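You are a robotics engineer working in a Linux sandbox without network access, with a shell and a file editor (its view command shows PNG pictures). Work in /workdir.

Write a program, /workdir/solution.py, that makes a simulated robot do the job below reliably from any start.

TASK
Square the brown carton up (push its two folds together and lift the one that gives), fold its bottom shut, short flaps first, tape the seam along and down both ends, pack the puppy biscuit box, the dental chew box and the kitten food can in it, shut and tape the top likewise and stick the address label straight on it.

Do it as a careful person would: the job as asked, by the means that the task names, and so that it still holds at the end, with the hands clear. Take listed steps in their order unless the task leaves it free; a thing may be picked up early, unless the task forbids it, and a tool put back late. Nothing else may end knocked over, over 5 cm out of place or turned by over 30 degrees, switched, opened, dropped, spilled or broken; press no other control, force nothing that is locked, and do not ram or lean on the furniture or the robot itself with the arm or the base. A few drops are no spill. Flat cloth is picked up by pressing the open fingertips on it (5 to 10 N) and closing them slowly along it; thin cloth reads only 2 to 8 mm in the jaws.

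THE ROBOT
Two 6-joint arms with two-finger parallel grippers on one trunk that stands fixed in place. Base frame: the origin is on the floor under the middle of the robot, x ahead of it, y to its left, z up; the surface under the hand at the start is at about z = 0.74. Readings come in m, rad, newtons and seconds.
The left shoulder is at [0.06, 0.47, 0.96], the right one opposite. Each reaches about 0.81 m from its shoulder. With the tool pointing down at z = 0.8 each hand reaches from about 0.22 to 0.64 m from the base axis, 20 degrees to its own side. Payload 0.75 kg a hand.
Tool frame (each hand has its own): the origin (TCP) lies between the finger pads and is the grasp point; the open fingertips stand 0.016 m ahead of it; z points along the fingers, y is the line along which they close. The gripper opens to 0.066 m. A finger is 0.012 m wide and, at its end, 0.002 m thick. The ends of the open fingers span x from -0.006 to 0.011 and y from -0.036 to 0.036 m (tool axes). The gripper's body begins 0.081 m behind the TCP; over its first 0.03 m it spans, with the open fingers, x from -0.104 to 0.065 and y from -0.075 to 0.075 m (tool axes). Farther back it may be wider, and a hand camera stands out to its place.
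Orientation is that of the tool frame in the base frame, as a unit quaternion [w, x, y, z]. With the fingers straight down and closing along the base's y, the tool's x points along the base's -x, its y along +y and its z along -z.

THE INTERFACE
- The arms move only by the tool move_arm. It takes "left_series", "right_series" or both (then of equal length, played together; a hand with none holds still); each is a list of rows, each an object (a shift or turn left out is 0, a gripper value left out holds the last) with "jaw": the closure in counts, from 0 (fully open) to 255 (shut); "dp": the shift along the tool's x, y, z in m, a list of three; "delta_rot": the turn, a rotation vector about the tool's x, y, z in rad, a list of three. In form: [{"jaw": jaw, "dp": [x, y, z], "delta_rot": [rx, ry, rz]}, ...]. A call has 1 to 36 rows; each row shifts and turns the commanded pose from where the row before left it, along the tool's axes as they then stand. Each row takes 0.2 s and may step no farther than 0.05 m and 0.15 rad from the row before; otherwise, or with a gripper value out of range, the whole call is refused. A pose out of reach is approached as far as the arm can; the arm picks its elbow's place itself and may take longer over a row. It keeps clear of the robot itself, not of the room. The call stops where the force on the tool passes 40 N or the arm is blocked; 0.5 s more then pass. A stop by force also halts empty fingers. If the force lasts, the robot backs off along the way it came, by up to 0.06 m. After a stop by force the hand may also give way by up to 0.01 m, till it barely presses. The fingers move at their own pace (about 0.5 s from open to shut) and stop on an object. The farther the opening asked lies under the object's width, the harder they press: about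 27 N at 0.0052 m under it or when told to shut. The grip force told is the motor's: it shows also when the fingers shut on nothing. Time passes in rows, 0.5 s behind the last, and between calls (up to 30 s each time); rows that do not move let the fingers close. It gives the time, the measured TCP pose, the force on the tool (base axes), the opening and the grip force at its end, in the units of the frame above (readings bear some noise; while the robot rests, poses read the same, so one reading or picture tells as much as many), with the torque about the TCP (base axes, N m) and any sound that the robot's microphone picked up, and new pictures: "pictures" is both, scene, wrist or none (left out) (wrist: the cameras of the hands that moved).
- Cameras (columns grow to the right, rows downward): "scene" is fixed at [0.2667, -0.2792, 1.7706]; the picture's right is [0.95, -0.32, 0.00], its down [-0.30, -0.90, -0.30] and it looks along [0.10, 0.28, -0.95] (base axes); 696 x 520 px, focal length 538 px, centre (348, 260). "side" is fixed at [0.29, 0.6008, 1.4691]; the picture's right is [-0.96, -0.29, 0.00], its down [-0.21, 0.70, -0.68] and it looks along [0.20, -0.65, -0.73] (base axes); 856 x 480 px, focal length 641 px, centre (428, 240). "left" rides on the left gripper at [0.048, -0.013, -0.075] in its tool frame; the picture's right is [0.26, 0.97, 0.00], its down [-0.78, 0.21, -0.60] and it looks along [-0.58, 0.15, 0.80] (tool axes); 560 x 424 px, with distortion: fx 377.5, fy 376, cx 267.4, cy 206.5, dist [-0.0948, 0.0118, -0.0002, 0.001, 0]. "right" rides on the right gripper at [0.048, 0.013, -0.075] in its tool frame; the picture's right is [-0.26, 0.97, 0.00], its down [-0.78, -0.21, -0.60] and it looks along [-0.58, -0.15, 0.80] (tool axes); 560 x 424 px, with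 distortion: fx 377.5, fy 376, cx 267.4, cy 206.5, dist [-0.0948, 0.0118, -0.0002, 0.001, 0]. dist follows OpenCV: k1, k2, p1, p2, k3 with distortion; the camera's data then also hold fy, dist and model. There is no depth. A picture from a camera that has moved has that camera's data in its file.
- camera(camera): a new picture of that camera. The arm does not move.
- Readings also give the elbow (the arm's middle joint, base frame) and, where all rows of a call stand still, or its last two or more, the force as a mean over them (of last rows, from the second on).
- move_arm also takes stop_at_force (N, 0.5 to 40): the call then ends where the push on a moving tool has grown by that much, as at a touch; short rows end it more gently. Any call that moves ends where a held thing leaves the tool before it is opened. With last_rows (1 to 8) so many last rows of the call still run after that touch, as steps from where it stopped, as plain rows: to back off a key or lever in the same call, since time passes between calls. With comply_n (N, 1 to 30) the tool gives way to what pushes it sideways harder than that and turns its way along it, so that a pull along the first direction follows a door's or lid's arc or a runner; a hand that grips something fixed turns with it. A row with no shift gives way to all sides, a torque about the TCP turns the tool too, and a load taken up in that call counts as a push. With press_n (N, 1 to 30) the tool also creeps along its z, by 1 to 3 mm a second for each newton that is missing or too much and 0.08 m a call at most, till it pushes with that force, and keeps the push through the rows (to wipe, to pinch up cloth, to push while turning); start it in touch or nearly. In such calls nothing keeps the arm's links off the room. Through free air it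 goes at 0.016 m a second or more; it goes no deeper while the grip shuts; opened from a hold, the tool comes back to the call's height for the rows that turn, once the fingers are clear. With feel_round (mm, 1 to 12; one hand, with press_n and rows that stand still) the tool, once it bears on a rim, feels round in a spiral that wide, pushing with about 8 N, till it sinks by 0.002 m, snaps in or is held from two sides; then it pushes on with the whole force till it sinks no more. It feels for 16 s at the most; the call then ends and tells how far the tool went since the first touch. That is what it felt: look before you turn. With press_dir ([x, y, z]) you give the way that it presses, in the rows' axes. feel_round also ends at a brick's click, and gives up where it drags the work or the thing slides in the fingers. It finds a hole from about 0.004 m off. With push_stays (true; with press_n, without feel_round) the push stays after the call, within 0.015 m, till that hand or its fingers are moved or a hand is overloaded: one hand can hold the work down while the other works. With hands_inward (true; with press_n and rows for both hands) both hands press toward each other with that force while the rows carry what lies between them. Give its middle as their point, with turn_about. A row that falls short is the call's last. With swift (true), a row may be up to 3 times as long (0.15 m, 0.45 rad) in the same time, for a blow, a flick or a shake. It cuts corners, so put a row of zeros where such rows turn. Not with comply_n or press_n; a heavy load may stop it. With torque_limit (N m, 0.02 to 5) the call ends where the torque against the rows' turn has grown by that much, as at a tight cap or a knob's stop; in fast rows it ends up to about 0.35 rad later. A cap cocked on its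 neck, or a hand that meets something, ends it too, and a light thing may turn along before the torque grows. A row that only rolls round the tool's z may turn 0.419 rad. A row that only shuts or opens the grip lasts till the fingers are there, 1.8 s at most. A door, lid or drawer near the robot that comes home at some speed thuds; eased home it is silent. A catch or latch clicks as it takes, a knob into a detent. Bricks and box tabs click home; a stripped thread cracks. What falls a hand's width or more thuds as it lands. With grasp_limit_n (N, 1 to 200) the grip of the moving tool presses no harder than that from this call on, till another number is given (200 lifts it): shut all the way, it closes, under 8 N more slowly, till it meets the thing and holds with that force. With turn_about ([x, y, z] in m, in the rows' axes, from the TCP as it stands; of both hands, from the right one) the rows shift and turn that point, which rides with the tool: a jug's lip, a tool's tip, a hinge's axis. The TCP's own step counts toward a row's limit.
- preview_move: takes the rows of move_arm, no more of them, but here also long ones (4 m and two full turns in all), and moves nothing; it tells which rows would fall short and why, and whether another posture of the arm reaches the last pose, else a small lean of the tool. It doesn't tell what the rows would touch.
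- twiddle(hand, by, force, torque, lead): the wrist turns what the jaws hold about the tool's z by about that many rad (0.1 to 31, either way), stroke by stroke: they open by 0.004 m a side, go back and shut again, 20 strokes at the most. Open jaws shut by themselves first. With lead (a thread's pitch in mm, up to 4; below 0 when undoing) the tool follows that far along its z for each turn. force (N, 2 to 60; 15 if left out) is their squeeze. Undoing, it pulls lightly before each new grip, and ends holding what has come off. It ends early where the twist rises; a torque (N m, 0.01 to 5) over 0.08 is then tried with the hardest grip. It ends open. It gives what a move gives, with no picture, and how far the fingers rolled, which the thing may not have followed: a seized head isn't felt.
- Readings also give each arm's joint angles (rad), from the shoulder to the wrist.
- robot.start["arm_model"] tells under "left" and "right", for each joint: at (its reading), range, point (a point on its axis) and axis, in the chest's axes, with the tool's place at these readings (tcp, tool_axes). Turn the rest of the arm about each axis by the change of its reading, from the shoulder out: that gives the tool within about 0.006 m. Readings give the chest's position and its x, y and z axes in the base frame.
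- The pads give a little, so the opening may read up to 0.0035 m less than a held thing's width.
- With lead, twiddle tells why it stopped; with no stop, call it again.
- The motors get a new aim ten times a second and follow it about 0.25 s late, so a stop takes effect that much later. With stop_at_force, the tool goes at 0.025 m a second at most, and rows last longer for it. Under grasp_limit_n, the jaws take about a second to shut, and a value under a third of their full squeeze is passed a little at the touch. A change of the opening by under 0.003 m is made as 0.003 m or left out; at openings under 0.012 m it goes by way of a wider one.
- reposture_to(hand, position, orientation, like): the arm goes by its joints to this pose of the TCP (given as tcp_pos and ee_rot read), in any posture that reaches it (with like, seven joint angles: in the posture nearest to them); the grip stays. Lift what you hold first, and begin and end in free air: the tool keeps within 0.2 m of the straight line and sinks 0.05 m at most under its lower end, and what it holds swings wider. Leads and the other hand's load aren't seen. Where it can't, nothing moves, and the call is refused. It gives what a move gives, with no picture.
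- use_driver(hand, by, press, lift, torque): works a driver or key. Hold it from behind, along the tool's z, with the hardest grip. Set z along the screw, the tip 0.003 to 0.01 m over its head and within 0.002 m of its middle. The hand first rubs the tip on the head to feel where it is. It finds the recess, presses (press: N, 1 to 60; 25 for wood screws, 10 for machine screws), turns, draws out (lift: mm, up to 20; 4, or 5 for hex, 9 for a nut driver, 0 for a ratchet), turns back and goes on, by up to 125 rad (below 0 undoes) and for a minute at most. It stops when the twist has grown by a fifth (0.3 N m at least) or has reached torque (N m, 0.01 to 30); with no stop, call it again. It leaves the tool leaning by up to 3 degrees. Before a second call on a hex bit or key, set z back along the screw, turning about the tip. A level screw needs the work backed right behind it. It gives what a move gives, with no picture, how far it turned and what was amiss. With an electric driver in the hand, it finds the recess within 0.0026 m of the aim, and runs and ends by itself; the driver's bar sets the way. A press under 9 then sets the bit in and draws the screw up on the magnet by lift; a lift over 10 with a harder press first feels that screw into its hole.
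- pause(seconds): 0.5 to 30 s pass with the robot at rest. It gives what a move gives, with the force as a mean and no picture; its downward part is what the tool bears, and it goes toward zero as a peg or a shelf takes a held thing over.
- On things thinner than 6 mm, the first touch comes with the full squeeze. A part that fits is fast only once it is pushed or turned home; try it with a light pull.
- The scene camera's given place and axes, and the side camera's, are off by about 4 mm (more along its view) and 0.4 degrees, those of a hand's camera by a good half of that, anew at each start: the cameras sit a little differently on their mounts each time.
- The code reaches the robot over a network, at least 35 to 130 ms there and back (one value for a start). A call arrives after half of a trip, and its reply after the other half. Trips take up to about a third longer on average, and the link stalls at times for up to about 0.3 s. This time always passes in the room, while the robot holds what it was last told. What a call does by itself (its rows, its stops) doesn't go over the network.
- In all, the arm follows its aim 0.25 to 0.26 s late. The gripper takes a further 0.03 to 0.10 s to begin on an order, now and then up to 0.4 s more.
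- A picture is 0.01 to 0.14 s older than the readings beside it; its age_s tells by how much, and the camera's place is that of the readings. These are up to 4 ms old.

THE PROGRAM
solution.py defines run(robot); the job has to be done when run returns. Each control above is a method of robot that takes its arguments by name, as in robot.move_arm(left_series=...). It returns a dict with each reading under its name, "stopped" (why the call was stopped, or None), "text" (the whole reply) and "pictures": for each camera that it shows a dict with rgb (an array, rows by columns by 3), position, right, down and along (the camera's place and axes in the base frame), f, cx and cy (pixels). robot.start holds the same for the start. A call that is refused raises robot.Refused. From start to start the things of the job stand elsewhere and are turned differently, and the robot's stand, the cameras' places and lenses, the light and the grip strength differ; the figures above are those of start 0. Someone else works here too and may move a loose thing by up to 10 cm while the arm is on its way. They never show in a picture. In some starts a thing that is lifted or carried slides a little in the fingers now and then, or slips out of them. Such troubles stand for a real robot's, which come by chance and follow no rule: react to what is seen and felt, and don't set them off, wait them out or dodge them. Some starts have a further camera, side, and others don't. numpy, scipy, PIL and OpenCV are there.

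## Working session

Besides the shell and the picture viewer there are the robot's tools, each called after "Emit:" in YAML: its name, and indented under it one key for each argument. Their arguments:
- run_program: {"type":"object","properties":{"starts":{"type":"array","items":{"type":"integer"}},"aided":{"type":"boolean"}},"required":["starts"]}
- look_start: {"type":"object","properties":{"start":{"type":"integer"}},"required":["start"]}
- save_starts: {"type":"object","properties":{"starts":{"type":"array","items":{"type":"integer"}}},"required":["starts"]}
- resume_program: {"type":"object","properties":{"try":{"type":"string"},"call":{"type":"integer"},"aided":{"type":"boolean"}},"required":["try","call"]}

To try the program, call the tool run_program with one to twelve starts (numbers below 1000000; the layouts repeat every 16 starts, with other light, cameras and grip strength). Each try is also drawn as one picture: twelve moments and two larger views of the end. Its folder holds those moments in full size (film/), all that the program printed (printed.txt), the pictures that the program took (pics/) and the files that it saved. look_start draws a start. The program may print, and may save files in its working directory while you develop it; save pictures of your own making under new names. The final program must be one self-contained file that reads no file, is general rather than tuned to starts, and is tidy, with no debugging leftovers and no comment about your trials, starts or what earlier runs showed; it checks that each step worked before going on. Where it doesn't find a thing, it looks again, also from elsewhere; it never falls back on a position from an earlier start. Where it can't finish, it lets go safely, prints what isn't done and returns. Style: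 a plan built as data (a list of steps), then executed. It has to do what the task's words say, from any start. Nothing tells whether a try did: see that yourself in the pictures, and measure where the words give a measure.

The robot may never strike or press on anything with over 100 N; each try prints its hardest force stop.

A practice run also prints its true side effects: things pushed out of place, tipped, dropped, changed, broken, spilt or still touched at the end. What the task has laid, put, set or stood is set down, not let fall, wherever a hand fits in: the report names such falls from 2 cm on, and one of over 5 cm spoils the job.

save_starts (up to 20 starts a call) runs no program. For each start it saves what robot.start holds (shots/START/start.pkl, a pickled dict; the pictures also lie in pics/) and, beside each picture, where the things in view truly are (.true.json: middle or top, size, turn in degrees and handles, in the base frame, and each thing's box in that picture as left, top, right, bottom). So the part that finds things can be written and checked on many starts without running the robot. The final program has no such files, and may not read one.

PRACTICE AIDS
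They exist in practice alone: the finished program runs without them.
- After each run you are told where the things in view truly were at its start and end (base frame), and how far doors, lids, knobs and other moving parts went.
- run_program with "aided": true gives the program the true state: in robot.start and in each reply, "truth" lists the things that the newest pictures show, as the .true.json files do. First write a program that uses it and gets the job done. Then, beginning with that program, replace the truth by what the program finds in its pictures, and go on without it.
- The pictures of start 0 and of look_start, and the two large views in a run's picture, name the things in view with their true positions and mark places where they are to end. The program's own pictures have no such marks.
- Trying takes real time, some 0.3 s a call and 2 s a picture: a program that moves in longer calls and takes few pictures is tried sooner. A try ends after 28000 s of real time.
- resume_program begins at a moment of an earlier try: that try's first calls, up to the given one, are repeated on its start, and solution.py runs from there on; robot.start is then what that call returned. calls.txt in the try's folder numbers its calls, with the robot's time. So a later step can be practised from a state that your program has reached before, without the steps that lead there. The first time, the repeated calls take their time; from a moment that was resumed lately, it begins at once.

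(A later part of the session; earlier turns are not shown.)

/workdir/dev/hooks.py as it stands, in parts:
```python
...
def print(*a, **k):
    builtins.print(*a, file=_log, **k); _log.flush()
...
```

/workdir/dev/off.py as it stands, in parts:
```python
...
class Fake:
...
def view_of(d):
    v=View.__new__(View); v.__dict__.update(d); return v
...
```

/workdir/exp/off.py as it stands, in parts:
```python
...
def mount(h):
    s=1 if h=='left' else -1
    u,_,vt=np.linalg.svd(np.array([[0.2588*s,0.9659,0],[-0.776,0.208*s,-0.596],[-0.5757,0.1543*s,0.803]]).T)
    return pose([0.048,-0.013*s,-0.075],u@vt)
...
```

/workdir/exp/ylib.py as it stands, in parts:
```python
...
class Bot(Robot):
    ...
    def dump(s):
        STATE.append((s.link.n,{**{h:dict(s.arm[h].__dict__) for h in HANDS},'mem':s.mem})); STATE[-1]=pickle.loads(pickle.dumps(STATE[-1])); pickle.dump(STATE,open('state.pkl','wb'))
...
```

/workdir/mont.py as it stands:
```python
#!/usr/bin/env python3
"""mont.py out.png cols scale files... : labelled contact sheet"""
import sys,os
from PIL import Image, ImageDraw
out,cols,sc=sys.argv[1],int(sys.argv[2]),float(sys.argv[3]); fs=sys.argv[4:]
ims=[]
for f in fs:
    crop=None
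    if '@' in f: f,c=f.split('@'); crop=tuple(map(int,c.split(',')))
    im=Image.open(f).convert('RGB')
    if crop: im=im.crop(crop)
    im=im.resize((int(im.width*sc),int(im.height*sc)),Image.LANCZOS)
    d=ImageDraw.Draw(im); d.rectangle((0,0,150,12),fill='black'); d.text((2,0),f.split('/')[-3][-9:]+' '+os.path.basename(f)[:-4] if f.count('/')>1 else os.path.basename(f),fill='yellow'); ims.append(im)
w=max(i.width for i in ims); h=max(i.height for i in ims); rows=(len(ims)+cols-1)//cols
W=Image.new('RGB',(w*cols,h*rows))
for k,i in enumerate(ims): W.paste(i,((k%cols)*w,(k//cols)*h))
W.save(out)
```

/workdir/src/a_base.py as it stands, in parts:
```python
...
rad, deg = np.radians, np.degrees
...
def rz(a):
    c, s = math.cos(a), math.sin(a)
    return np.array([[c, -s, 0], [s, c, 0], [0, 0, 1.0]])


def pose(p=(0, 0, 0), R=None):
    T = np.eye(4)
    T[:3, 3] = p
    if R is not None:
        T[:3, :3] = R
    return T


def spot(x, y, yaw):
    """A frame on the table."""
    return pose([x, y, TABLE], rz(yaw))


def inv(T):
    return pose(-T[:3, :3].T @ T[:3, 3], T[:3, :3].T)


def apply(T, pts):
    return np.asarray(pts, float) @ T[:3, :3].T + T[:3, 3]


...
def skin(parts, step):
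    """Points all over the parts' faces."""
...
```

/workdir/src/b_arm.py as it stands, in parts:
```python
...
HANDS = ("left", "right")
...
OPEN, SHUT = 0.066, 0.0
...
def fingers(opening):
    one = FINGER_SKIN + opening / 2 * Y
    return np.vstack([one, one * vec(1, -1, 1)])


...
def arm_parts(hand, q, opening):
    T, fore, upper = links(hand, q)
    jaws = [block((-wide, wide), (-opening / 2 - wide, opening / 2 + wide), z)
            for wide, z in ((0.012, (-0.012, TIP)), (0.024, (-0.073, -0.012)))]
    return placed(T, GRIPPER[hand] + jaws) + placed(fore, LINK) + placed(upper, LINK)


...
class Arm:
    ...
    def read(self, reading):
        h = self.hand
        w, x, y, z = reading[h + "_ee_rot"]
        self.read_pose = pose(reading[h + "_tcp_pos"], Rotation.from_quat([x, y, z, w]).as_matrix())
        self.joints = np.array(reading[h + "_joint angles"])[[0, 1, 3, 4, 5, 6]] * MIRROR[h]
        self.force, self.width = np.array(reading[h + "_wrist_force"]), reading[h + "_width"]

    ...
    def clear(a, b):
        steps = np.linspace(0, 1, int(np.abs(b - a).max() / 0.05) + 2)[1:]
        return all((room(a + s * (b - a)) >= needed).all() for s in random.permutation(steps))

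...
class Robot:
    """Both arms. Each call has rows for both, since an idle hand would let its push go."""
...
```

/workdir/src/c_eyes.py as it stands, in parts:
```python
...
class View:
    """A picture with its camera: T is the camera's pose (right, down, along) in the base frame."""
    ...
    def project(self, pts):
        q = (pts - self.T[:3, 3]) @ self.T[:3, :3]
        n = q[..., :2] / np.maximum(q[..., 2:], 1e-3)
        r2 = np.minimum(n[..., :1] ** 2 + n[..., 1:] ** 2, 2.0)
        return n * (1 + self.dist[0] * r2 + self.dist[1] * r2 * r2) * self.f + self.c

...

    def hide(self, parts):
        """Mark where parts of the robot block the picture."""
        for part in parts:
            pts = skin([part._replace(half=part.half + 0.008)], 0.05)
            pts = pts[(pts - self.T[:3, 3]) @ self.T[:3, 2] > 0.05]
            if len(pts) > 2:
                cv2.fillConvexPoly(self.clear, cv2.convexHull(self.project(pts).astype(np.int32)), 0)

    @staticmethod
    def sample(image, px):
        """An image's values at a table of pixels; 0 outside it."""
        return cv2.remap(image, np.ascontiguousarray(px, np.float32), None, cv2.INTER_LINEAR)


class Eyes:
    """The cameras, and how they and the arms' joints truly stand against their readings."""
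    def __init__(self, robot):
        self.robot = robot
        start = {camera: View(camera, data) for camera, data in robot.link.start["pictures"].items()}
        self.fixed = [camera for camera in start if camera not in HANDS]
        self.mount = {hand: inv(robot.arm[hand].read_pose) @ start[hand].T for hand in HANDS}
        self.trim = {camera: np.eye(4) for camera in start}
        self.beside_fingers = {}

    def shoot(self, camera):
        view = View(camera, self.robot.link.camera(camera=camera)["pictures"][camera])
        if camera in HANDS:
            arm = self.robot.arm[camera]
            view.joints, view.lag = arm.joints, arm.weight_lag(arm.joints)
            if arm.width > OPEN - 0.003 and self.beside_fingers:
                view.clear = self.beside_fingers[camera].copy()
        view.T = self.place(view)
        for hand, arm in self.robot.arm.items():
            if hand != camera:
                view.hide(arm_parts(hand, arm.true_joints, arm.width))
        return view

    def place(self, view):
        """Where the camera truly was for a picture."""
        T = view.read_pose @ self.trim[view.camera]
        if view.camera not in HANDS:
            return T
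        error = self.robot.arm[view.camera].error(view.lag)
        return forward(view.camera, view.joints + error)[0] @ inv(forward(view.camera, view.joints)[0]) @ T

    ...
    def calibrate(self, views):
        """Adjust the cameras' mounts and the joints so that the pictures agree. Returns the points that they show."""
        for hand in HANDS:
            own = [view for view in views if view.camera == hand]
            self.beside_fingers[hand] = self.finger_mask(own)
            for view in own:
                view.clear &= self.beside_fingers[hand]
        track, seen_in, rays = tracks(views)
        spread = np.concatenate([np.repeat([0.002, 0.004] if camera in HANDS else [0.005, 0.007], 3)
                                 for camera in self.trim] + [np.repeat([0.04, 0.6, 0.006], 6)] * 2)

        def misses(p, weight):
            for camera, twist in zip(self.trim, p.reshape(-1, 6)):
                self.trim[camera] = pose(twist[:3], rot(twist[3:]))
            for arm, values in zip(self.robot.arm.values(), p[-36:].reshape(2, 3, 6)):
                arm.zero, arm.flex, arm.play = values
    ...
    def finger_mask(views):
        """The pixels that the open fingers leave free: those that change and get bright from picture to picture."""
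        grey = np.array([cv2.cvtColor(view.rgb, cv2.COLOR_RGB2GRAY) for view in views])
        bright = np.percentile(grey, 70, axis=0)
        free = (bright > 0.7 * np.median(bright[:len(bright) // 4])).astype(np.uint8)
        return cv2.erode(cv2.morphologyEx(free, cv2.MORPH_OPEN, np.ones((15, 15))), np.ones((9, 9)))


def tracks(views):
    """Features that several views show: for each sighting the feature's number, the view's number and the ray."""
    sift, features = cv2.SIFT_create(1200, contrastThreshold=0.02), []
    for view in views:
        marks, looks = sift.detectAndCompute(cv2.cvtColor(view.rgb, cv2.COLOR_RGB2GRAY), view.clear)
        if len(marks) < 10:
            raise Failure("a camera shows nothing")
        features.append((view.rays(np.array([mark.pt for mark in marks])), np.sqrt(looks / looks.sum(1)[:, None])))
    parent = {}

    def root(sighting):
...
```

Emit:
run_program:
  starts: [1,2,4,12]
  aided: true

```text
start 1: the program ran to its end; ended at 56 s after 30 calls; force stops 0; side effects: none; picture: runs/088_start1/film.png
truly, at the start (base frame, m): brown carton middle [0.46, -0.113, 0.742], turned -90.0 degrees; puppy biscuit box middle [0.481, 0.086, 0.759], turned 70.0 degrees; brown carton inside top [0.415, -0.113, 0.828], turned -90.0 degrees; dental chew box middle [0.313, 0.223, 0.756], turned 93.0 degrees; kitten food can middle [0.317, 0.087, 0.759], turned 77.0 degrees; address label middle [0.575, 0.147, 0.815], turned -90.0 degrees; brown carton left bottom flap middle [0.37, -0.077, 0.749], turned to 0.0 degrees (shut 90.0, open 0.0); brown carton front bottom flap middle [0.366, -0.113, 0.742], turned to 0.0 degrees (shut 90.0, open 0.0); brown carton back bottom flap middle [0.366, -0.282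, 0.752], turned to 0.0 degrees (shut 90.0, open 0.0); brown carton left wall middle [0.46, -0.077, 0.749], turned to 2.0 degrees (shut 90.0, open 0.0); orange ball middle [0.327, 0.301, 0.762], turned -90.0 degrees; brown carton right bottom flap middle [0.37, -0.318, 0.745], turned to -0.0 degrees (shut 90.0, open 0.0); brown carton back wall middle [0.46, -0.282, 0.752], turned to 178.0 degrees (shut 90.0, open 0.0); blue ball middle [0.389, 0.301, 0.762], turned -90.0 degrees; brown carton right wall middle [0.46, -0.318, 0.745], turned to 2.0 degrees (shut 90.0, open 0.0); brown carton left top flap middle [0.55, -0.077, 0.749], turned to 0.0 degrees (shut 90.0, open 0.0)
truly, at the end (base frame, m): brown carton middle [0.46, -0.113, 0.742], turned -90.0 degrees; puppy biscuit box middle [0.481, 0.086, 0.759], turned 70.0 degrees; brown carton inside top [0.415, -0.113, 0.828], turned -90.0 degrees; dental chew box middle [0.313, 0.223, 0.756], turned 93.0 degrees; kitten food can middle [0.317, 0.087, 0.759], turned 77.0 degrees; address label middle [0.575, 0.147, 0.815], turned -90.0 degrees; orange ball middle [0.327, 0.301, 0.762], turned -90.0 degrees; blue ball middle [0.389, 0.301, 0.762], turned -90.0 degrees; green ball middle [0.327, 0.363, 0.762], turned -90.0 degrees; brown carton right bottom flap middle [0.37, -0.318, 0.745], turned to -0.0 degrees (shut 90.0, open 0.0); brown carton back bottom flap middle [0.366, -0.282, 0.752], turned to 0.0 degrees (shut 90.0, open 0.0); ball stand middle [0.358, 0.332, 0.744], turned -90.0 degrees; yellow ball middle [0.389, 0.363, 0.762], turned -90.0 degrees; red tape gun middle [0.474, -0.515, 0.769], turned 5.0 degrees; brown carton right wall middle [0.46, -0.318, 0.745], turned to 2.0 degrees (shut 90.0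, open 0.0); thumb nut middle [0.47, 0.27, 0.747], turned -90.0 degrees
truly, parts that move: brown carton left bottom flap turns from 90 (shut) to 0 (open) degrees: 0 at the start, 0 to 0 on the way, 0 at the end; brown carton front bottom flap turns from 90 (shut) to 0 (open) degrees: 0 at the start, 0 to 0 on the way, 0 at the end; brown carton back bottom flap turns from 90 (shut) to 0 (open) degrees: 0 at the start, 0 to 0 on the way, 0 at the end; brown carton left wall turns from 90 (shut) to 0 (open) degrees: 2 at the start, 2 to 2 on the way, 2 at the end; brown carton right bottom flap turns from 90 (shut) to 0 (open) degrees: -0 at the start, -0 to -0 on the way, -0 at the end; brown carton back wall turns from 90 (shut) to 0 (open) degrees: 178 at the start, 178 to 178 on the way, 178 at the end; brown carton right wall turns from 90 (shut) to 0 (open) degrees: 2 at the start, 2 to 2 on the way, 2 at the end; brown carton left top flap turns from 90 (shut) to 0 (open) degrees: 0 at the start, 0 to 0 on the way, 0 at the end

start 2: the program ran to its end; ended at 56 s after 30 calls; force stops 0; side effects: none; picture: runs/088_start2/film.png
truly, at the start (base frame, m): brown carton middle [0.412, -0.149, 0.742], turned -92.0 degrees; puppy biscuit box middle [0.422, 0.121, 0.759], turned 24.0 degrees; brown carton inside top [0.368, -0.147, 0.828], turned -92.0 degrees; dental chew box middle [0.388, 0.031, 0.756], turned -9.0 degrees; kitten food can middle [0.287, 0.036, 0.759], turned -108.0 degrees; address label middle [0.535, 0.052, 0.815], turned -94.0 degrees; brown carton back top flap middle [0.501, -0.321, 0.752], turned to 0.0 degrees (shut 90.0, open 0.0); brown carton back wall middle [0.407, -0.319, 0.752], turned to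 178.0 degrees (shut 90.0, open 0.0); blue ball middle [0.339, 0.251, 0.762], turned -90.0 degrees; thumb nut middle [0.42, 0.221, 0.747], turned -90.0 degrees; orange ball middle [0.277, 0.251, 0.762], turned -90.0 degrees; brown carton back bottom flap middle [0.314, -0.316, 0.752], turned to 0.0 degrees (shut 90.0, open 0.0); brown carton left bottom flap middle [0.324, -0.111, 0.749], turned to 0.0 degrees (shut 90.0, open 0.0); pompom teaser middle [0.51, 0.217, 0.778], turned -90.0 degrees; label feeder middle [0.561, 0.051, 0.777], turned -94.0 degrees; brown carton left wall middle [0.413, -0.114, 0.749], turned to 2.0 degrees (shut 90.0, open 0.0)
truly, at the end (base frame, m): brown carton middle [0.412, -0.149, 0.742], turned -92.0 degrees; puppy biscuit box middle [0.422, 0.121, 0.759], turned 24.0 degrees; brown carton inside top [0.368, -0.147, 0.828], turned -92.0 degrees; dental chew box middle [0.388, 0.031, 0.756], turned -9.0 degrees; kitten food can middle [0.287, 0.036, 0.759], turned -108.0 degrees; address label middle [0.535, 0.052, 0.815], turned -94.0 degrees; orange ball middle [0.277, 0.251, 0.762], turned -90.0 degrees; blue ball middle [0.339, 0.251, 0.762], turned -90.0 degrees; green ball middle [0.277, 0.313, 0.762], turned -90.0 degrees; yellow ball middle [0.339, 0.313, 0.762], turned -90.0 degrees; ball stand middle [0.308, 0.283, 0.744], turned -90.0 degrees; brown carton right bottom flap middle [0.316, -0.351, 0.745], turned to -0.0 degrees (shut 90.0, open 0.0); brown carton back bottom flap middle [0.314, -0.316, 0.752], turned to 0.0 degrees (shut 90.0, open 0.0); thumb nut middle [0.42, 0.221, 0.747], turned -90.0 degrees; brown carton back wall middle [0.407, -0.319, 0.752], turned to 178.0 degrees (shut 90.0, open 0.0); red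 tape gun middle [0.42, -0.53, 0.769], turned 15.0 degrees
truly, parts that move: brown carton back top flap turns from 90 (shut) to 0 (open) degrees: 0 at the start, 0 to 0 on the way, 0 at the end; brown carton back wall turns from 90 (shut) to 0 (open) degrees: 178 at the start, 178 to 178 on the way, 178 at the end; brown carton back bottom flap turns from 90 (shut) to 0 (open) degrees: 0 at the start, 0 to 0 on the way, 0 at the end; brown carton left bottom flap turns from 90 (shut) to 0 (open) degrees: 0 at the start, 0 to 0 on the way, 0 at the end; brown carton left wall turns from 90 (shut) to 0 (open) degrees: 2 at the start, 2 to 2 on the way, 2 at the end; brown carton right bottom flap turns from 90 (shut) to 0 (open) degrees: -0 at the start, -0 to -0 on the way, -0 at the end; brown carton left top flap turns from 90 (shut) to 0 (open) degrees: 0 at the start, 0 to 0 on the way, 0 at the end; brown carton front top flap turns from 90 (shut) to 0 (open) degrees: 0 at the start, 0 to 0 on the way, 0 at the end

start 4: the program ran to its end; ended at 56 s after 30 calls; force stops 0; side effects: none; picture: runs/088_start4/film.png
truly, at the start (base frame, m): brown carton middle [0.493, -0.005, 0.742], turned -84.0 degrees; puppy biscuit box middle [0.467, 0.215, 0.759], turned -90.0 degrees; brown carton inside top [0.449, -0.009, 0.828], turned -84.0 degrees; dental chew box middle [0.362, 0.3, 0.756], turned -76.0 degrees; kitten food can middle [0.325, 0.179, 0.759], turned -85.0 degrees; address label middle [0.555, 0.2, 0.815], turned -87.0 degrees; brown carton front bottom flap middle [0.4, -0.015, 0.742], turned to 0.0 degrees (shut 90.0, open 0.0); brown carton left bottom flap middle [0.4, 0.021, 0.749], turned to 0.0 degrees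 (shut 90.0, open 0.0); brown carton back bottom flap middle [0.417, -0.183, 0.752], turned to 0.0 degrees (shut 90.0, open 0.0); brown carton left wall middle [0.489, 0.03, 0.749], turned to 2.0 degrees (shut 90.0, open 0.0); orange ball middle [0.327, 0.401, 0.762], turned -90.0 degrees; blue ball middle [0.389, 0.401, 0.762], turned -90.0 degrees; brown carton back wall middle [0.511, -0.174, 0.752], turned to 178.0 degrees (shut 90.0, open 0.0); green ball middle [0.327, 0.463, 0.762], turned -90.0 degrees; yellow ball middle [0.389, 0.463, 0.762], turned -90.0 degrees; thumb nut middle [0.47, 0.37, 0.747], turned -90.0 degrees
truly, at the end (base frame, m): brown carton middle [0.493, -0.005, 0.742], turned -84.0 degrees; puppy biscuit box middle [0.467, 0.215, 0.759], turned -90.0 degrees; brown carton inside top [0.449, -0.009, 0.828], turned -84.0 degrees; dental chew box middle [0.362, 0.3, 0.756], turned -76.0 degrees; kitten food can middle [0.325, 0.179, 0.759], turned -85.0 degrees; address label middle [0.555, 0.2, 0.815], turned -87.0 degrees; orange ball middle [0.327, 0.401, 0.762], turned -90.0 degrees; red tape gun middle [0.475, -0.389, 0.769], turned 13.0 degrees; brown carton left bottom flap middle [0.4, 0.021, 0.749], turned to 0.0 degrees (shut 90.0, open 0.0); blue ball middle [0.389, 0.401, 0.762], turned -90.0 degrees; brown carton right bottom flap middle [0.425, -0.218, 0.745], turned to -0.0 degrees (shut 90.0, open 0.0); green ball middle [0.327, 0.463, 0.762], turned -90.0 degrees; brown carton front bottom flap middle [0.4, -0.015, 0.742], turned to 0.0 degrees (shut 90.0, open 0.0); ball stand middle [0.358, 0.432, 0.744], turned -90.0 degrees; brown carton back bottom flap middle [0.417, -0.183, 0.752], turned to 0.0 degrees (shut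 90.0, open 0.0); thumb nut middle [0.47, 0.37, 0.747], turned -90.0 degrees
truly, parts that move: brown carton front bottom flap turns from 90 (shut) to 0 (open) degrees: 0 at the start, 0 to 0 on the way, 0 at the end; brown carton left bottom flap turns from 90 (shut) to 0 (open) degrees: 0 at the start, 0 to 0 on the way, 0 at the end; brown carton back bottom flap turns from 90 (shut) to 0 (open) degrees: 0 at the start, 0 to 0 on the way, 0 at the end; brown carton left wall turns from 90 (shut) to 0 (open) degrees: 2 at the start, 2 to 2 on the way, 2 at the end; brown carton back wall turns from 90 (shut) to 0 (open) degrees: 178 at the start, 178 to 178 on the way, 178 at the end; brown carton right bottom flap turns from 90 (shut) to 0 (open) degrees: -0 at the start, -0 to -0 on the way, -0 at the end; brown carton right wall turns from 90 (shut) to 0 (open) degrees: 2 at the start, 2 to 2 on the way, 2 at the end; brown carton left top flap turns from 90 (shut) to 0 (open) degrees: 0 at the start, 0 to 0 on the way, 0 at the end

start 12: the program ran to its end; ended at 55 s after 30 calls; force stops 0; side effects: none; picture: runs/088_start12/film.png
truly, at the start (base frame, m): brown carton middle [0.435, -0.103, 0.742], turned -69.0 degrees; puppy biscuit box middle [0.431, 0.142, 0.759], turned 103.0 degrees; brown carton inside top [0.393, -0.119, 0.828], turned -69.0 degrees; dental chew box middle [0.334, 0.251, 0.756], turned -136.0 degrees; kitten food can middle [0.282, 0.023, 0.759], turned -78.0 degrees; address label middle [0.536, 0.151, 0.815], turned -85.0 degrees; brown carton front bottom flap middle [0.347, -0.137, 0.742], turned to 0.0 degrees (shut 90.0, open 0.0); brown carton left bottom flap middle [0.338, -0.102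, 0.749], turned to 0.0 degrees (shut 90.0, open 0.0); brown carton back bottom flap middle [0.407, -0.295, 0.752], turned to 0.0 degrees (shut 90.0, open 0.0); brown carton left wall middle [0.422, -0.07, 0.749], turned to 2.0 degrees (shut 90.0, open 0.0); brown carton back wall middle [0.495, -0.262, 0.752], turned to 178.0 degrees (shut 90.0, open 0.0); brown carton right bottom flap middle [0.423, -0.327, 0.745], turned to -0.0 degrees (shut 90.0, open 0.0); brown carton front top flap middle [0.523, -0.07, 0.742], turned to 0.0 degrees (shut 90.0, open 0.0); brown carton left top flap middle [0.507, -0.039, 0.749], turned to 0.0 degrees (shut 90.0, open 0.0); brown carton back top flap middle [0.583, -0.229, 0.752], turned to 0.0 degrees (shut 90.0, open 0.0); blue ball middle [0.339, 0.351, 0.762], turned -90.0 degrees
truly, at the end (base frame, m): brown carton middle [0.435, -0.103, 0.742], turned -69.0 degrees; puppy biscuit box middle [0.431, 0.142, 0.759], turned 103.0 degrees; brown carton inside top [0.393, -0.119, 0.828], turned -69.0 degrees; dental chew box middle [0.334, 0.251, 0.756], turned -136.0 degrees; kitten food can middle [0.282, 0.023, 0.759], turned -78.0 degrees; address label middle [0.536, 0.151, 0.815], turned -85.0 degrees; orange ball middle [0.277, 0.351, 0.762], turned -90.0 degrees; blue ball middle [0.339, 0.351, 0.762], turned -90.0 degrees; green ball middle [0.277, 0.413, 0.762], turned -90.0 degrees; ball stand middle [0.308, 0.382, 0.744], turned -90.0 degrees; red tape gun middle [0.443, -0.481, 0.769], turned 3.0 degrees; brown carton back bottom flap middle [0.407, -0.295, 0.752], turned to 0.0 degrees (shut 90.0, open 0.0); yellow ball middle [0.339, 0.413, 0.762], turned -90.0 degrees; brown carton right bottom flap middle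 [0.423, -0.327, 0.745], turned to -0.0 degrees (shut 90.0, open 0.0); thumb nut middle [0.42, 0.32, 0.747], turned -90.0 degrees; pompom teaser middle [0.51, 0.317, 0.778], turned -90.0 degrees
truly, parts that move: brown carton front bottom flap turns from 90 (shut) to 0 (open) degrees: 0 at the start, 0 to 0 on the way, 0 at the end; brown carton left bottom flap turns from 90 (shut) to 0 (open) degrees: 0 at the start, 0 to 0 on the way, 0 at the end; brown carton back bottom flap turns from 90 (shut) to 0 (open) degrees: 0 at the start, 0 to 0 on the way, 0 at the end; brown carton left wall turns from 90 (shut) to 0 (open) degrees: 2 at the start, 2 to 2 on the way, 2 at the end; brown carton back wall turns from 90 (shut) to 0 (open) degrees: 178 at the start, 178 to 178 on the way, 178 at the end; brown carton right bottom flap turns from 90 (shut) to 0 (open) degrees: -0 at the start, -0 to -0 on the way, -0 at the end; brown carton front top flap turns from 90 (shut) to 0 (open) degrees: 0 at the start, 0 to 0 on the way, 0 at the end; brown carton left top flap turns from 90 (shut) to 0 (open) degrees: 0 at the start, 0 to 0 on the way, 0 at the end
```

```bash
cd /workdir; cat runs/088_start2/log.txt; ./mont.py v/m.png 6 0.42 $(ls runs/088_start2/pics/*.png | grep -v /000_ | head -17)
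```

```text
5 7.7 [array([-0.,  1.,  2.]), array([-0., -0.,  0.])] [-1.  -0.2  2.   0.7  0.9  2. ] [-0.  -0.6  2.4  0.1  0.6  2.5]
9 17.1 [array([-1., -2., -1.]), array([ 1., -1.,  1.])] [-0.1  0.2  1.8 -1.1  1.4 -1.1] [-0.2  0.3  1.6  1.   1.6  1.1]
13 27.4 [array([0., 1., 0.]), array([-0., -0.,  2.])] [-0.8 -0.4  2.8  2.5  0.7  0.1] [ 1.3  0.1  2.2 -1.7  0.8 -0.9]
16 30.2 [array([-3., -0., -3.]), array([-0., -0.,  0.])] [-1.4  0.3  1.5  0.9  1.2  0.9] [ 0.8 -0.5  2.6 -1.6  0.7 -0.4]
19 37.9 [array([-1.,  0.,  4.]), array([ 0., -0.,  1.])] [-1.2  0.   2.   1.7  0.7  2. ] [ 0.7 -0.7  2.4  0.   0.6  2.4]
22 45.8 [array([-0., -1., -1.]), array([ 1., -1., -1.])] [-0.8  0.7  0.6  0.1  1.9  2.1] [ 0.9  0.6  1.2 -0.9  2.  -1.4]
25 51.3 [array([-2.,  0.,  3.]), array([2., 0., 0.])] [-0.7 -0.1  1.7 -0.2  0.7  2.7] [0.3 0.6 0.9 0.6 2.  1.3]
28 55.3 [array([-2.,  3.,  3.]), array([0., 1., 1.])] [-1.4 -0.6  2.4  1.2  0.7  1.3] [-0.9 -0.9  2.6  1.2  1.5  1.8]
```

View /workdir/v/m.png

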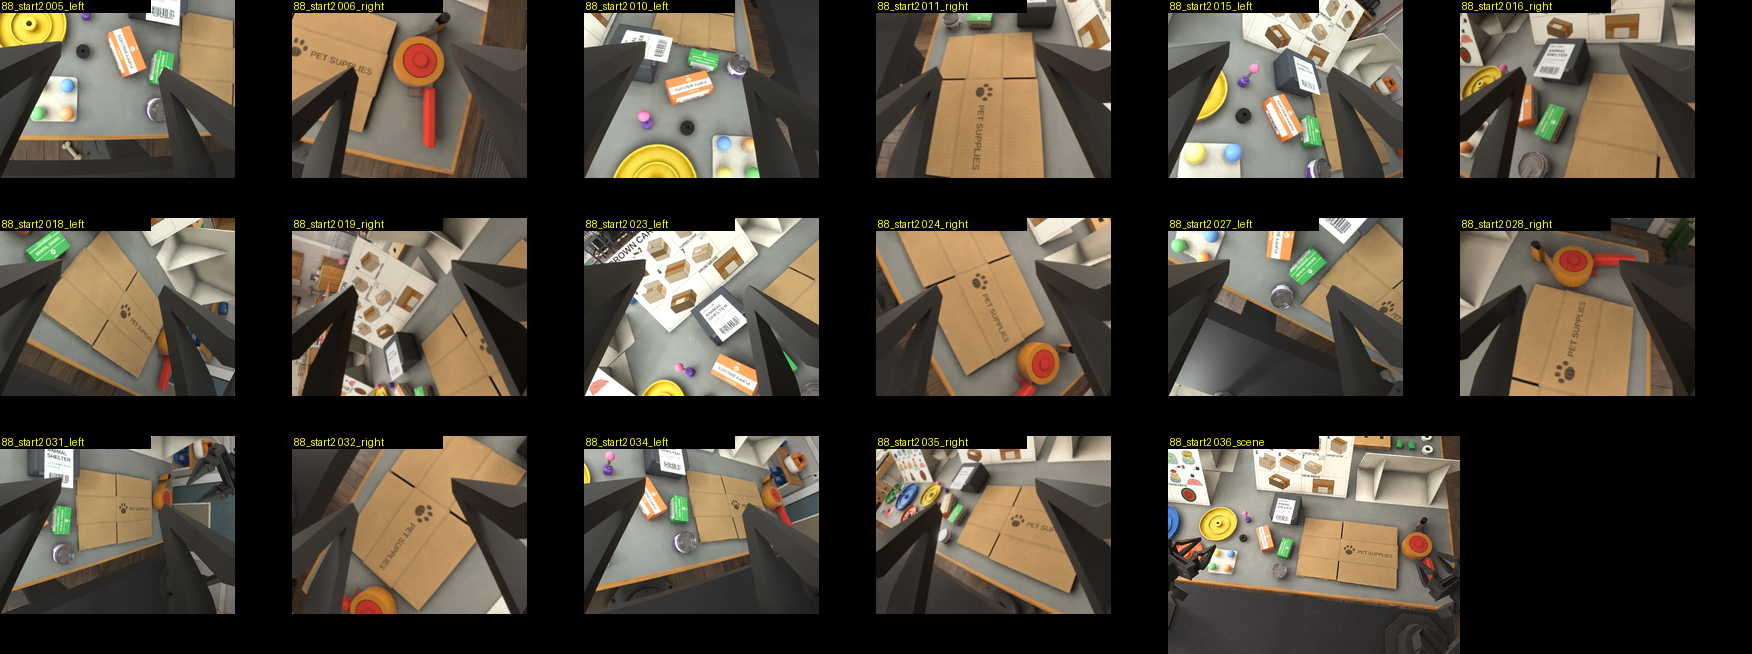

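```bash
cd /workdir; python3 - <<'E'
import re
s=open('src/c_eyes.py').read()
s=s.replace('''    def hide(self, parts):
        """Mark where parts of the robot block the picture."""
        for part in parts:
            pts = skin([part._replace(half=part.half + 0.008)], 0.05)
            pts = pts[(pts - self.T[:3, 3]) @ self.T[:3, 2] > 0.05]
            if len(pts) > 2:
                cv2.fillConvexPoly(self.clear, cv2.convexHull(self.project(pts).astype(np.int32)), 0)
''','''    def hide(self, pts, rim):
        """Mark where a convex piece of the robot blocks the picture, with a rim of some pixels."""
        pts = pts[(pts - self.T[:3, 3]) @ self.T[:3, 2] > 0.01]
        if len(pts) > 2:
            hull = cv2.convexHull(self.project(pts).astype(np.int32))
            cv2.fillConvexPoly(self.clear, hull, 0)
            cv2.polylines(self.clear, [hull], True, 0, 2 * rim)
''')
s=s.replace('''            if arm.width > OPEN - 0.003 and self.beside_fingers:
                view.clear = self.beside_fingers[camera].copy()
        view.T = self.place(view)
        for hand, arm in self.robot.arm.items():
            if hand != camera:
                view.hide(arm_parts(hand, arm.true_joints, arm.width))
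''','''        view.T = self.place(view)
        for hand, arm in self.robot.arm.items():
            if hand != camera:
                for part in arm_parts(hand, arm.true_joints, arm.width):
                    view.hide(skin([part], 0.05), 5)
            elif arm.width > OPEN - 0.003:
                for finger in np.split(fingers(arm.width), 2):
                    view.hide(apply(arm.pose, finger), 14)
''')
s=s.replace("        self.beside_fingers = {}\n","")
s=s.replace('''        for hand in HANDS:
            own = [view for view in views if view.camera == hand]
            self.beside_fingers[hand] = self.finger_mask(own)
            for view in own:
                view.clear &= self.beside_fingers[hand]
''','')
s=re.sub(r'\n    @staticmethod\n    def finger_mask.*?\n\n\ndef tracks','\n\ndef tracks',s,flags=re.S)
open('src/c_eyes.py','w').write(s)
E
cat >> dev/off.py <<'E'
def survey_of(run):
    d=pickle.load(open(f'/workdir/runs/{run}/views.pkl','rb')); r=Robot(Fake(d['start'])); e=Eyes(r); V=[view_of(v) for v in d['views']]
    for v in V:
        if v.camera in HANDS:
            for f in np.split(fingers(OPEN),2): v.hide(apply(v.T@inv(e.mount[v.camera]),f),14)
    return r,e,V,d['truth']
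E
python3 - <<'E'
exec(open('/workdir/dev/off.py').read())
ims=[]
for n in (1,2,4,12):
    r,e,V,T=survey_of(f'088_start{n}'); t=time.time(); P=e.calibrate(V); t=time.time()-t
    C=T['brown carton']; F=spot(*C['centre'][:2],rad(C['yaw'])); L=apply(inv(F),P); on=(abs(L[:,1])<0.12)&(L[:,0]>0.06)&(L[:,0]<0.28)
    print(n,'pts',len(P),'t',round(t,1),'carton z',np.percentile(P[on,2],[25,50,75]),on.sum(),[ (h,(1000*a.zero).round(),a.flex.round(1)) for h,a in r.arm.items()])
    pickle.dump((V,T,P),open(f'/tmp/cal{n}.pkl','wb')) if 0 else pickle.dump(([v.__dict__ for v in V],T,P),open(f'/tmp/cal{n}.pkl','wb'))
    im=np.full((330,420,3),255,np.uint8)
    for p in P:
        if 0.745<p[2]<1.15: cv2.circle(im,(int(210-p[1]*300),int(370-p[0]*350)),1,tuple(int(c) for c in cv2.applyColorMap(np.uint8([[min(255,(p[2]-0.74)*900)]]),cv2.COLORMAP_JET)[0,0]),-1)
    for x in (0.3,0.4,0.5,0.6,0.7,0.8): cv2.line(im,(0,int(370-x*350)),(20,int(370-x*350)),(0,0,0)); cv2.putText(im,str(x),(22,int(374-x*350)),0,0.35,(0,0,0))
    ims.append(im)
    for cam in ('left','right','scene'):
        o=f'  {cam:5s}'
        things={'table':[[0.64,C['centre'][1]-0.1,0.74],[0.28,0.15+(0.1 if n==4 else 0),0.74],[0.3,C['centre'][1]-0.3,0.74]],'card':apply(F,[[0,0.08,0.01],[0.2,-0.08,0.014],[0.2,0.08,0.014]])}
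        for k,off in (('puppy biscuit box',0.021),('dental chew box',0.019),('address label',0.034)):
            t=T[k]; things[k[:6]]=apply(pose(t['centre'],rz(rad(t['yaw']))),[[x,y,t['size'][2]/2] for x,y in ((0.01,off),(-0.01,-off))]) if 'label' not in k else apply(pose(t['centre'],rz(rad(t['yaw']))),[[off,0,0],[-off,0,0]])
        g=T['red tape gun']; G=pose(g['handles'][0],rz(rad(g['yaw']))); things['handle']=apply(G,[[0,0,0.01],[0.03,0,0.01]]); things['roll']=apply(G,[[0.132,0.075,0.025],[0.087,0.03,0.025]])
        for k,pts in things.items():
            c=[]
            for v in V:
                if v.camera==cam:
                    px=v.project(np.array(pts))[None]; ok=View.sample(v.clear,px)[0]>0; c+=list(View.sample(v.rgb,px)[0][ok])
            if c: m=np.log(np.median(c,0)+8); o+=f' {k} {m[0]-m[1]:.2f},{m[1]-m[2]:.2f},{np.exp(m[1])-8:.0f}'
        print(o)
a=[np.where(v.clear[...,None]>0,v.rgb,v.rgb//2+np.uint8([100,0,0]))[...,::-1] for v in (V[0],V[1],V[-1],V[12])]
cv2.imwrite('v/m.png',np.vstack([np.hstack(ims),np.hstack([cv2.resize(x,(420,330)) for x in a])]))
E
```

```text
1 pts 332 t 5.9 carton z [0.75  0.75  0.751] 146 [('left', array([ -0.,  10.,   6.,  34., -14.,  19.]), array([ 0. , -0.3,  0.3, -0.3, -0. ,  0. ])), ('right', array([  6.,   5.,  -6.,   4., -32., -18.]), array([ 0. ,  0.1,  0.7,  0.1, -0.6,  0. ]))]
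  left  table -0.02,0.01,142 card 0.19,0.31,148 puppy  0.35,0.38,161 dental -0.78,0.58,191 addres -0.02,-0.02,145 handle 0.97,0.10,67 roll 0.52,0.40,102
  right table -0.03,0.03,154 card 0.18,0.34,173 puppy  0.18,0.28,210 addres -0.01,0.00,252 handle 1.01,0.14,69 roll 0.37,0.82,145
  scene table -0.02,0.03,144 card 0.21,0.33,137 puppy  0.25,0.24,192 dental -0.02,0.01,245 addres 0.01,-0.01,232 handle 0.82,0.09,44 roll 0.31,0.46,128
2 pts 311 t 5.7 carton z [0.752 0.752 0.752] 110 [('left', array([  8.,  -5.,   5., -49.,   4.,  -5.]), array([ 0. ,  0.2, -0.2,  0.1,  0.1,  0. ])), ('right', array([-19.,   2.,   0.,  24.,  37., -34.]), array([ 0. , -0.1,  0.1,  0.2, -1.2,  0. ]))]
  left  table -0.03,0.05,149 card 0.19,0.35,158 puppy  0.35,0.47,174 dental -0.76,0.60,196 addres -0.03,0.00,254 handle 1.04,0.16,65 roll 0.43,0.80,101
  right table 0.04,0.09,132 card 0.24,0.40,143 puppy  0.10,0.16,192 dental -0.32,0.47,153 addres 0.00,0.02,223 handle 1.15,0.22,54 roll 0.73,0.63,84
  scene table 0.02,0.06,154 card 0.24,0.37,148 puppy  0.24,0.34,191 dental -0.58,0.54,156 addres -0.00,0.00,228 roll 0.68,0.65,90
4 pts 198 t 6.6 carton z [0.753 0.754 0.754] 96 [('left', array([-13.,  -2.,   4.,  31., -24.,  45.]), array([ 0. ,  0.1, -0.4, -0.3, -0.6,  0. ])), ('right', array([-12.,  -4.,   2.,  16.,  -1.,  53.]), array([ 0. , -0.1,  0. ,  0.2, -0.3,  0. ]))]
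  left  table 0.22,0.35,148 card 0.23,0.39,146 puppy  0.45,0.53,152 dental -0.32,0.39,175 addres 0.01,0.01,245 handle 0.93,0.16,86 roll 0.40,0.76,126
  right table 0.09,0.20,188 card 0.20,0.39,199 puppy  0.02,0.09,251 addres 0.00,0.00,255 handle 1.00,0.19,89 roll 0.38,0.85,169
  scene table 0.11,0.25,152 card 0.21,0.42,157 puppy  0.32,0.35,170 dental -0.19,0.30,200 addres 0.00,0.01,254 handle 1.05,0.22,67 roll 0.41,0.85,130
12 pts 310 t 6.4 carton z [0.75  0.751 0.751] 148 [('left', array([ 29.,   7.,  -4., -88.,  -2.,  10.]), array([ 0. , -0. ,  0.3, -0.3, -0.9,  0. ])), ('right', array([ 14.,   0.,  -7., -52.,   7., -15.]), array([0. , 0.3, 1. , 0.5, 0.3, 0. ]))]
  left  table 0.03,0.06,137 card 0.24,0.37,152 puppy  0.38,0.45,171 dental -0.40,0.44,200 addres 0.00,0.01,253 handle 0.96,0.13,74 roll 0.41,0.56,123
  right table 0.05,0.06,138 card 0.27,0.38,153 puppy  0.24,0.21,190 dental 0.00,0.04,222 addres 0.02,0.02,221 handle 1.07,0.16,65 roll 0.45,0.83,121
  scene table 0.19,0.23,98 card 0.25,0.34,117 dental 0.07,0.08,36 handle 0.05,0.06,55 roll 0.83,0.52,52
```

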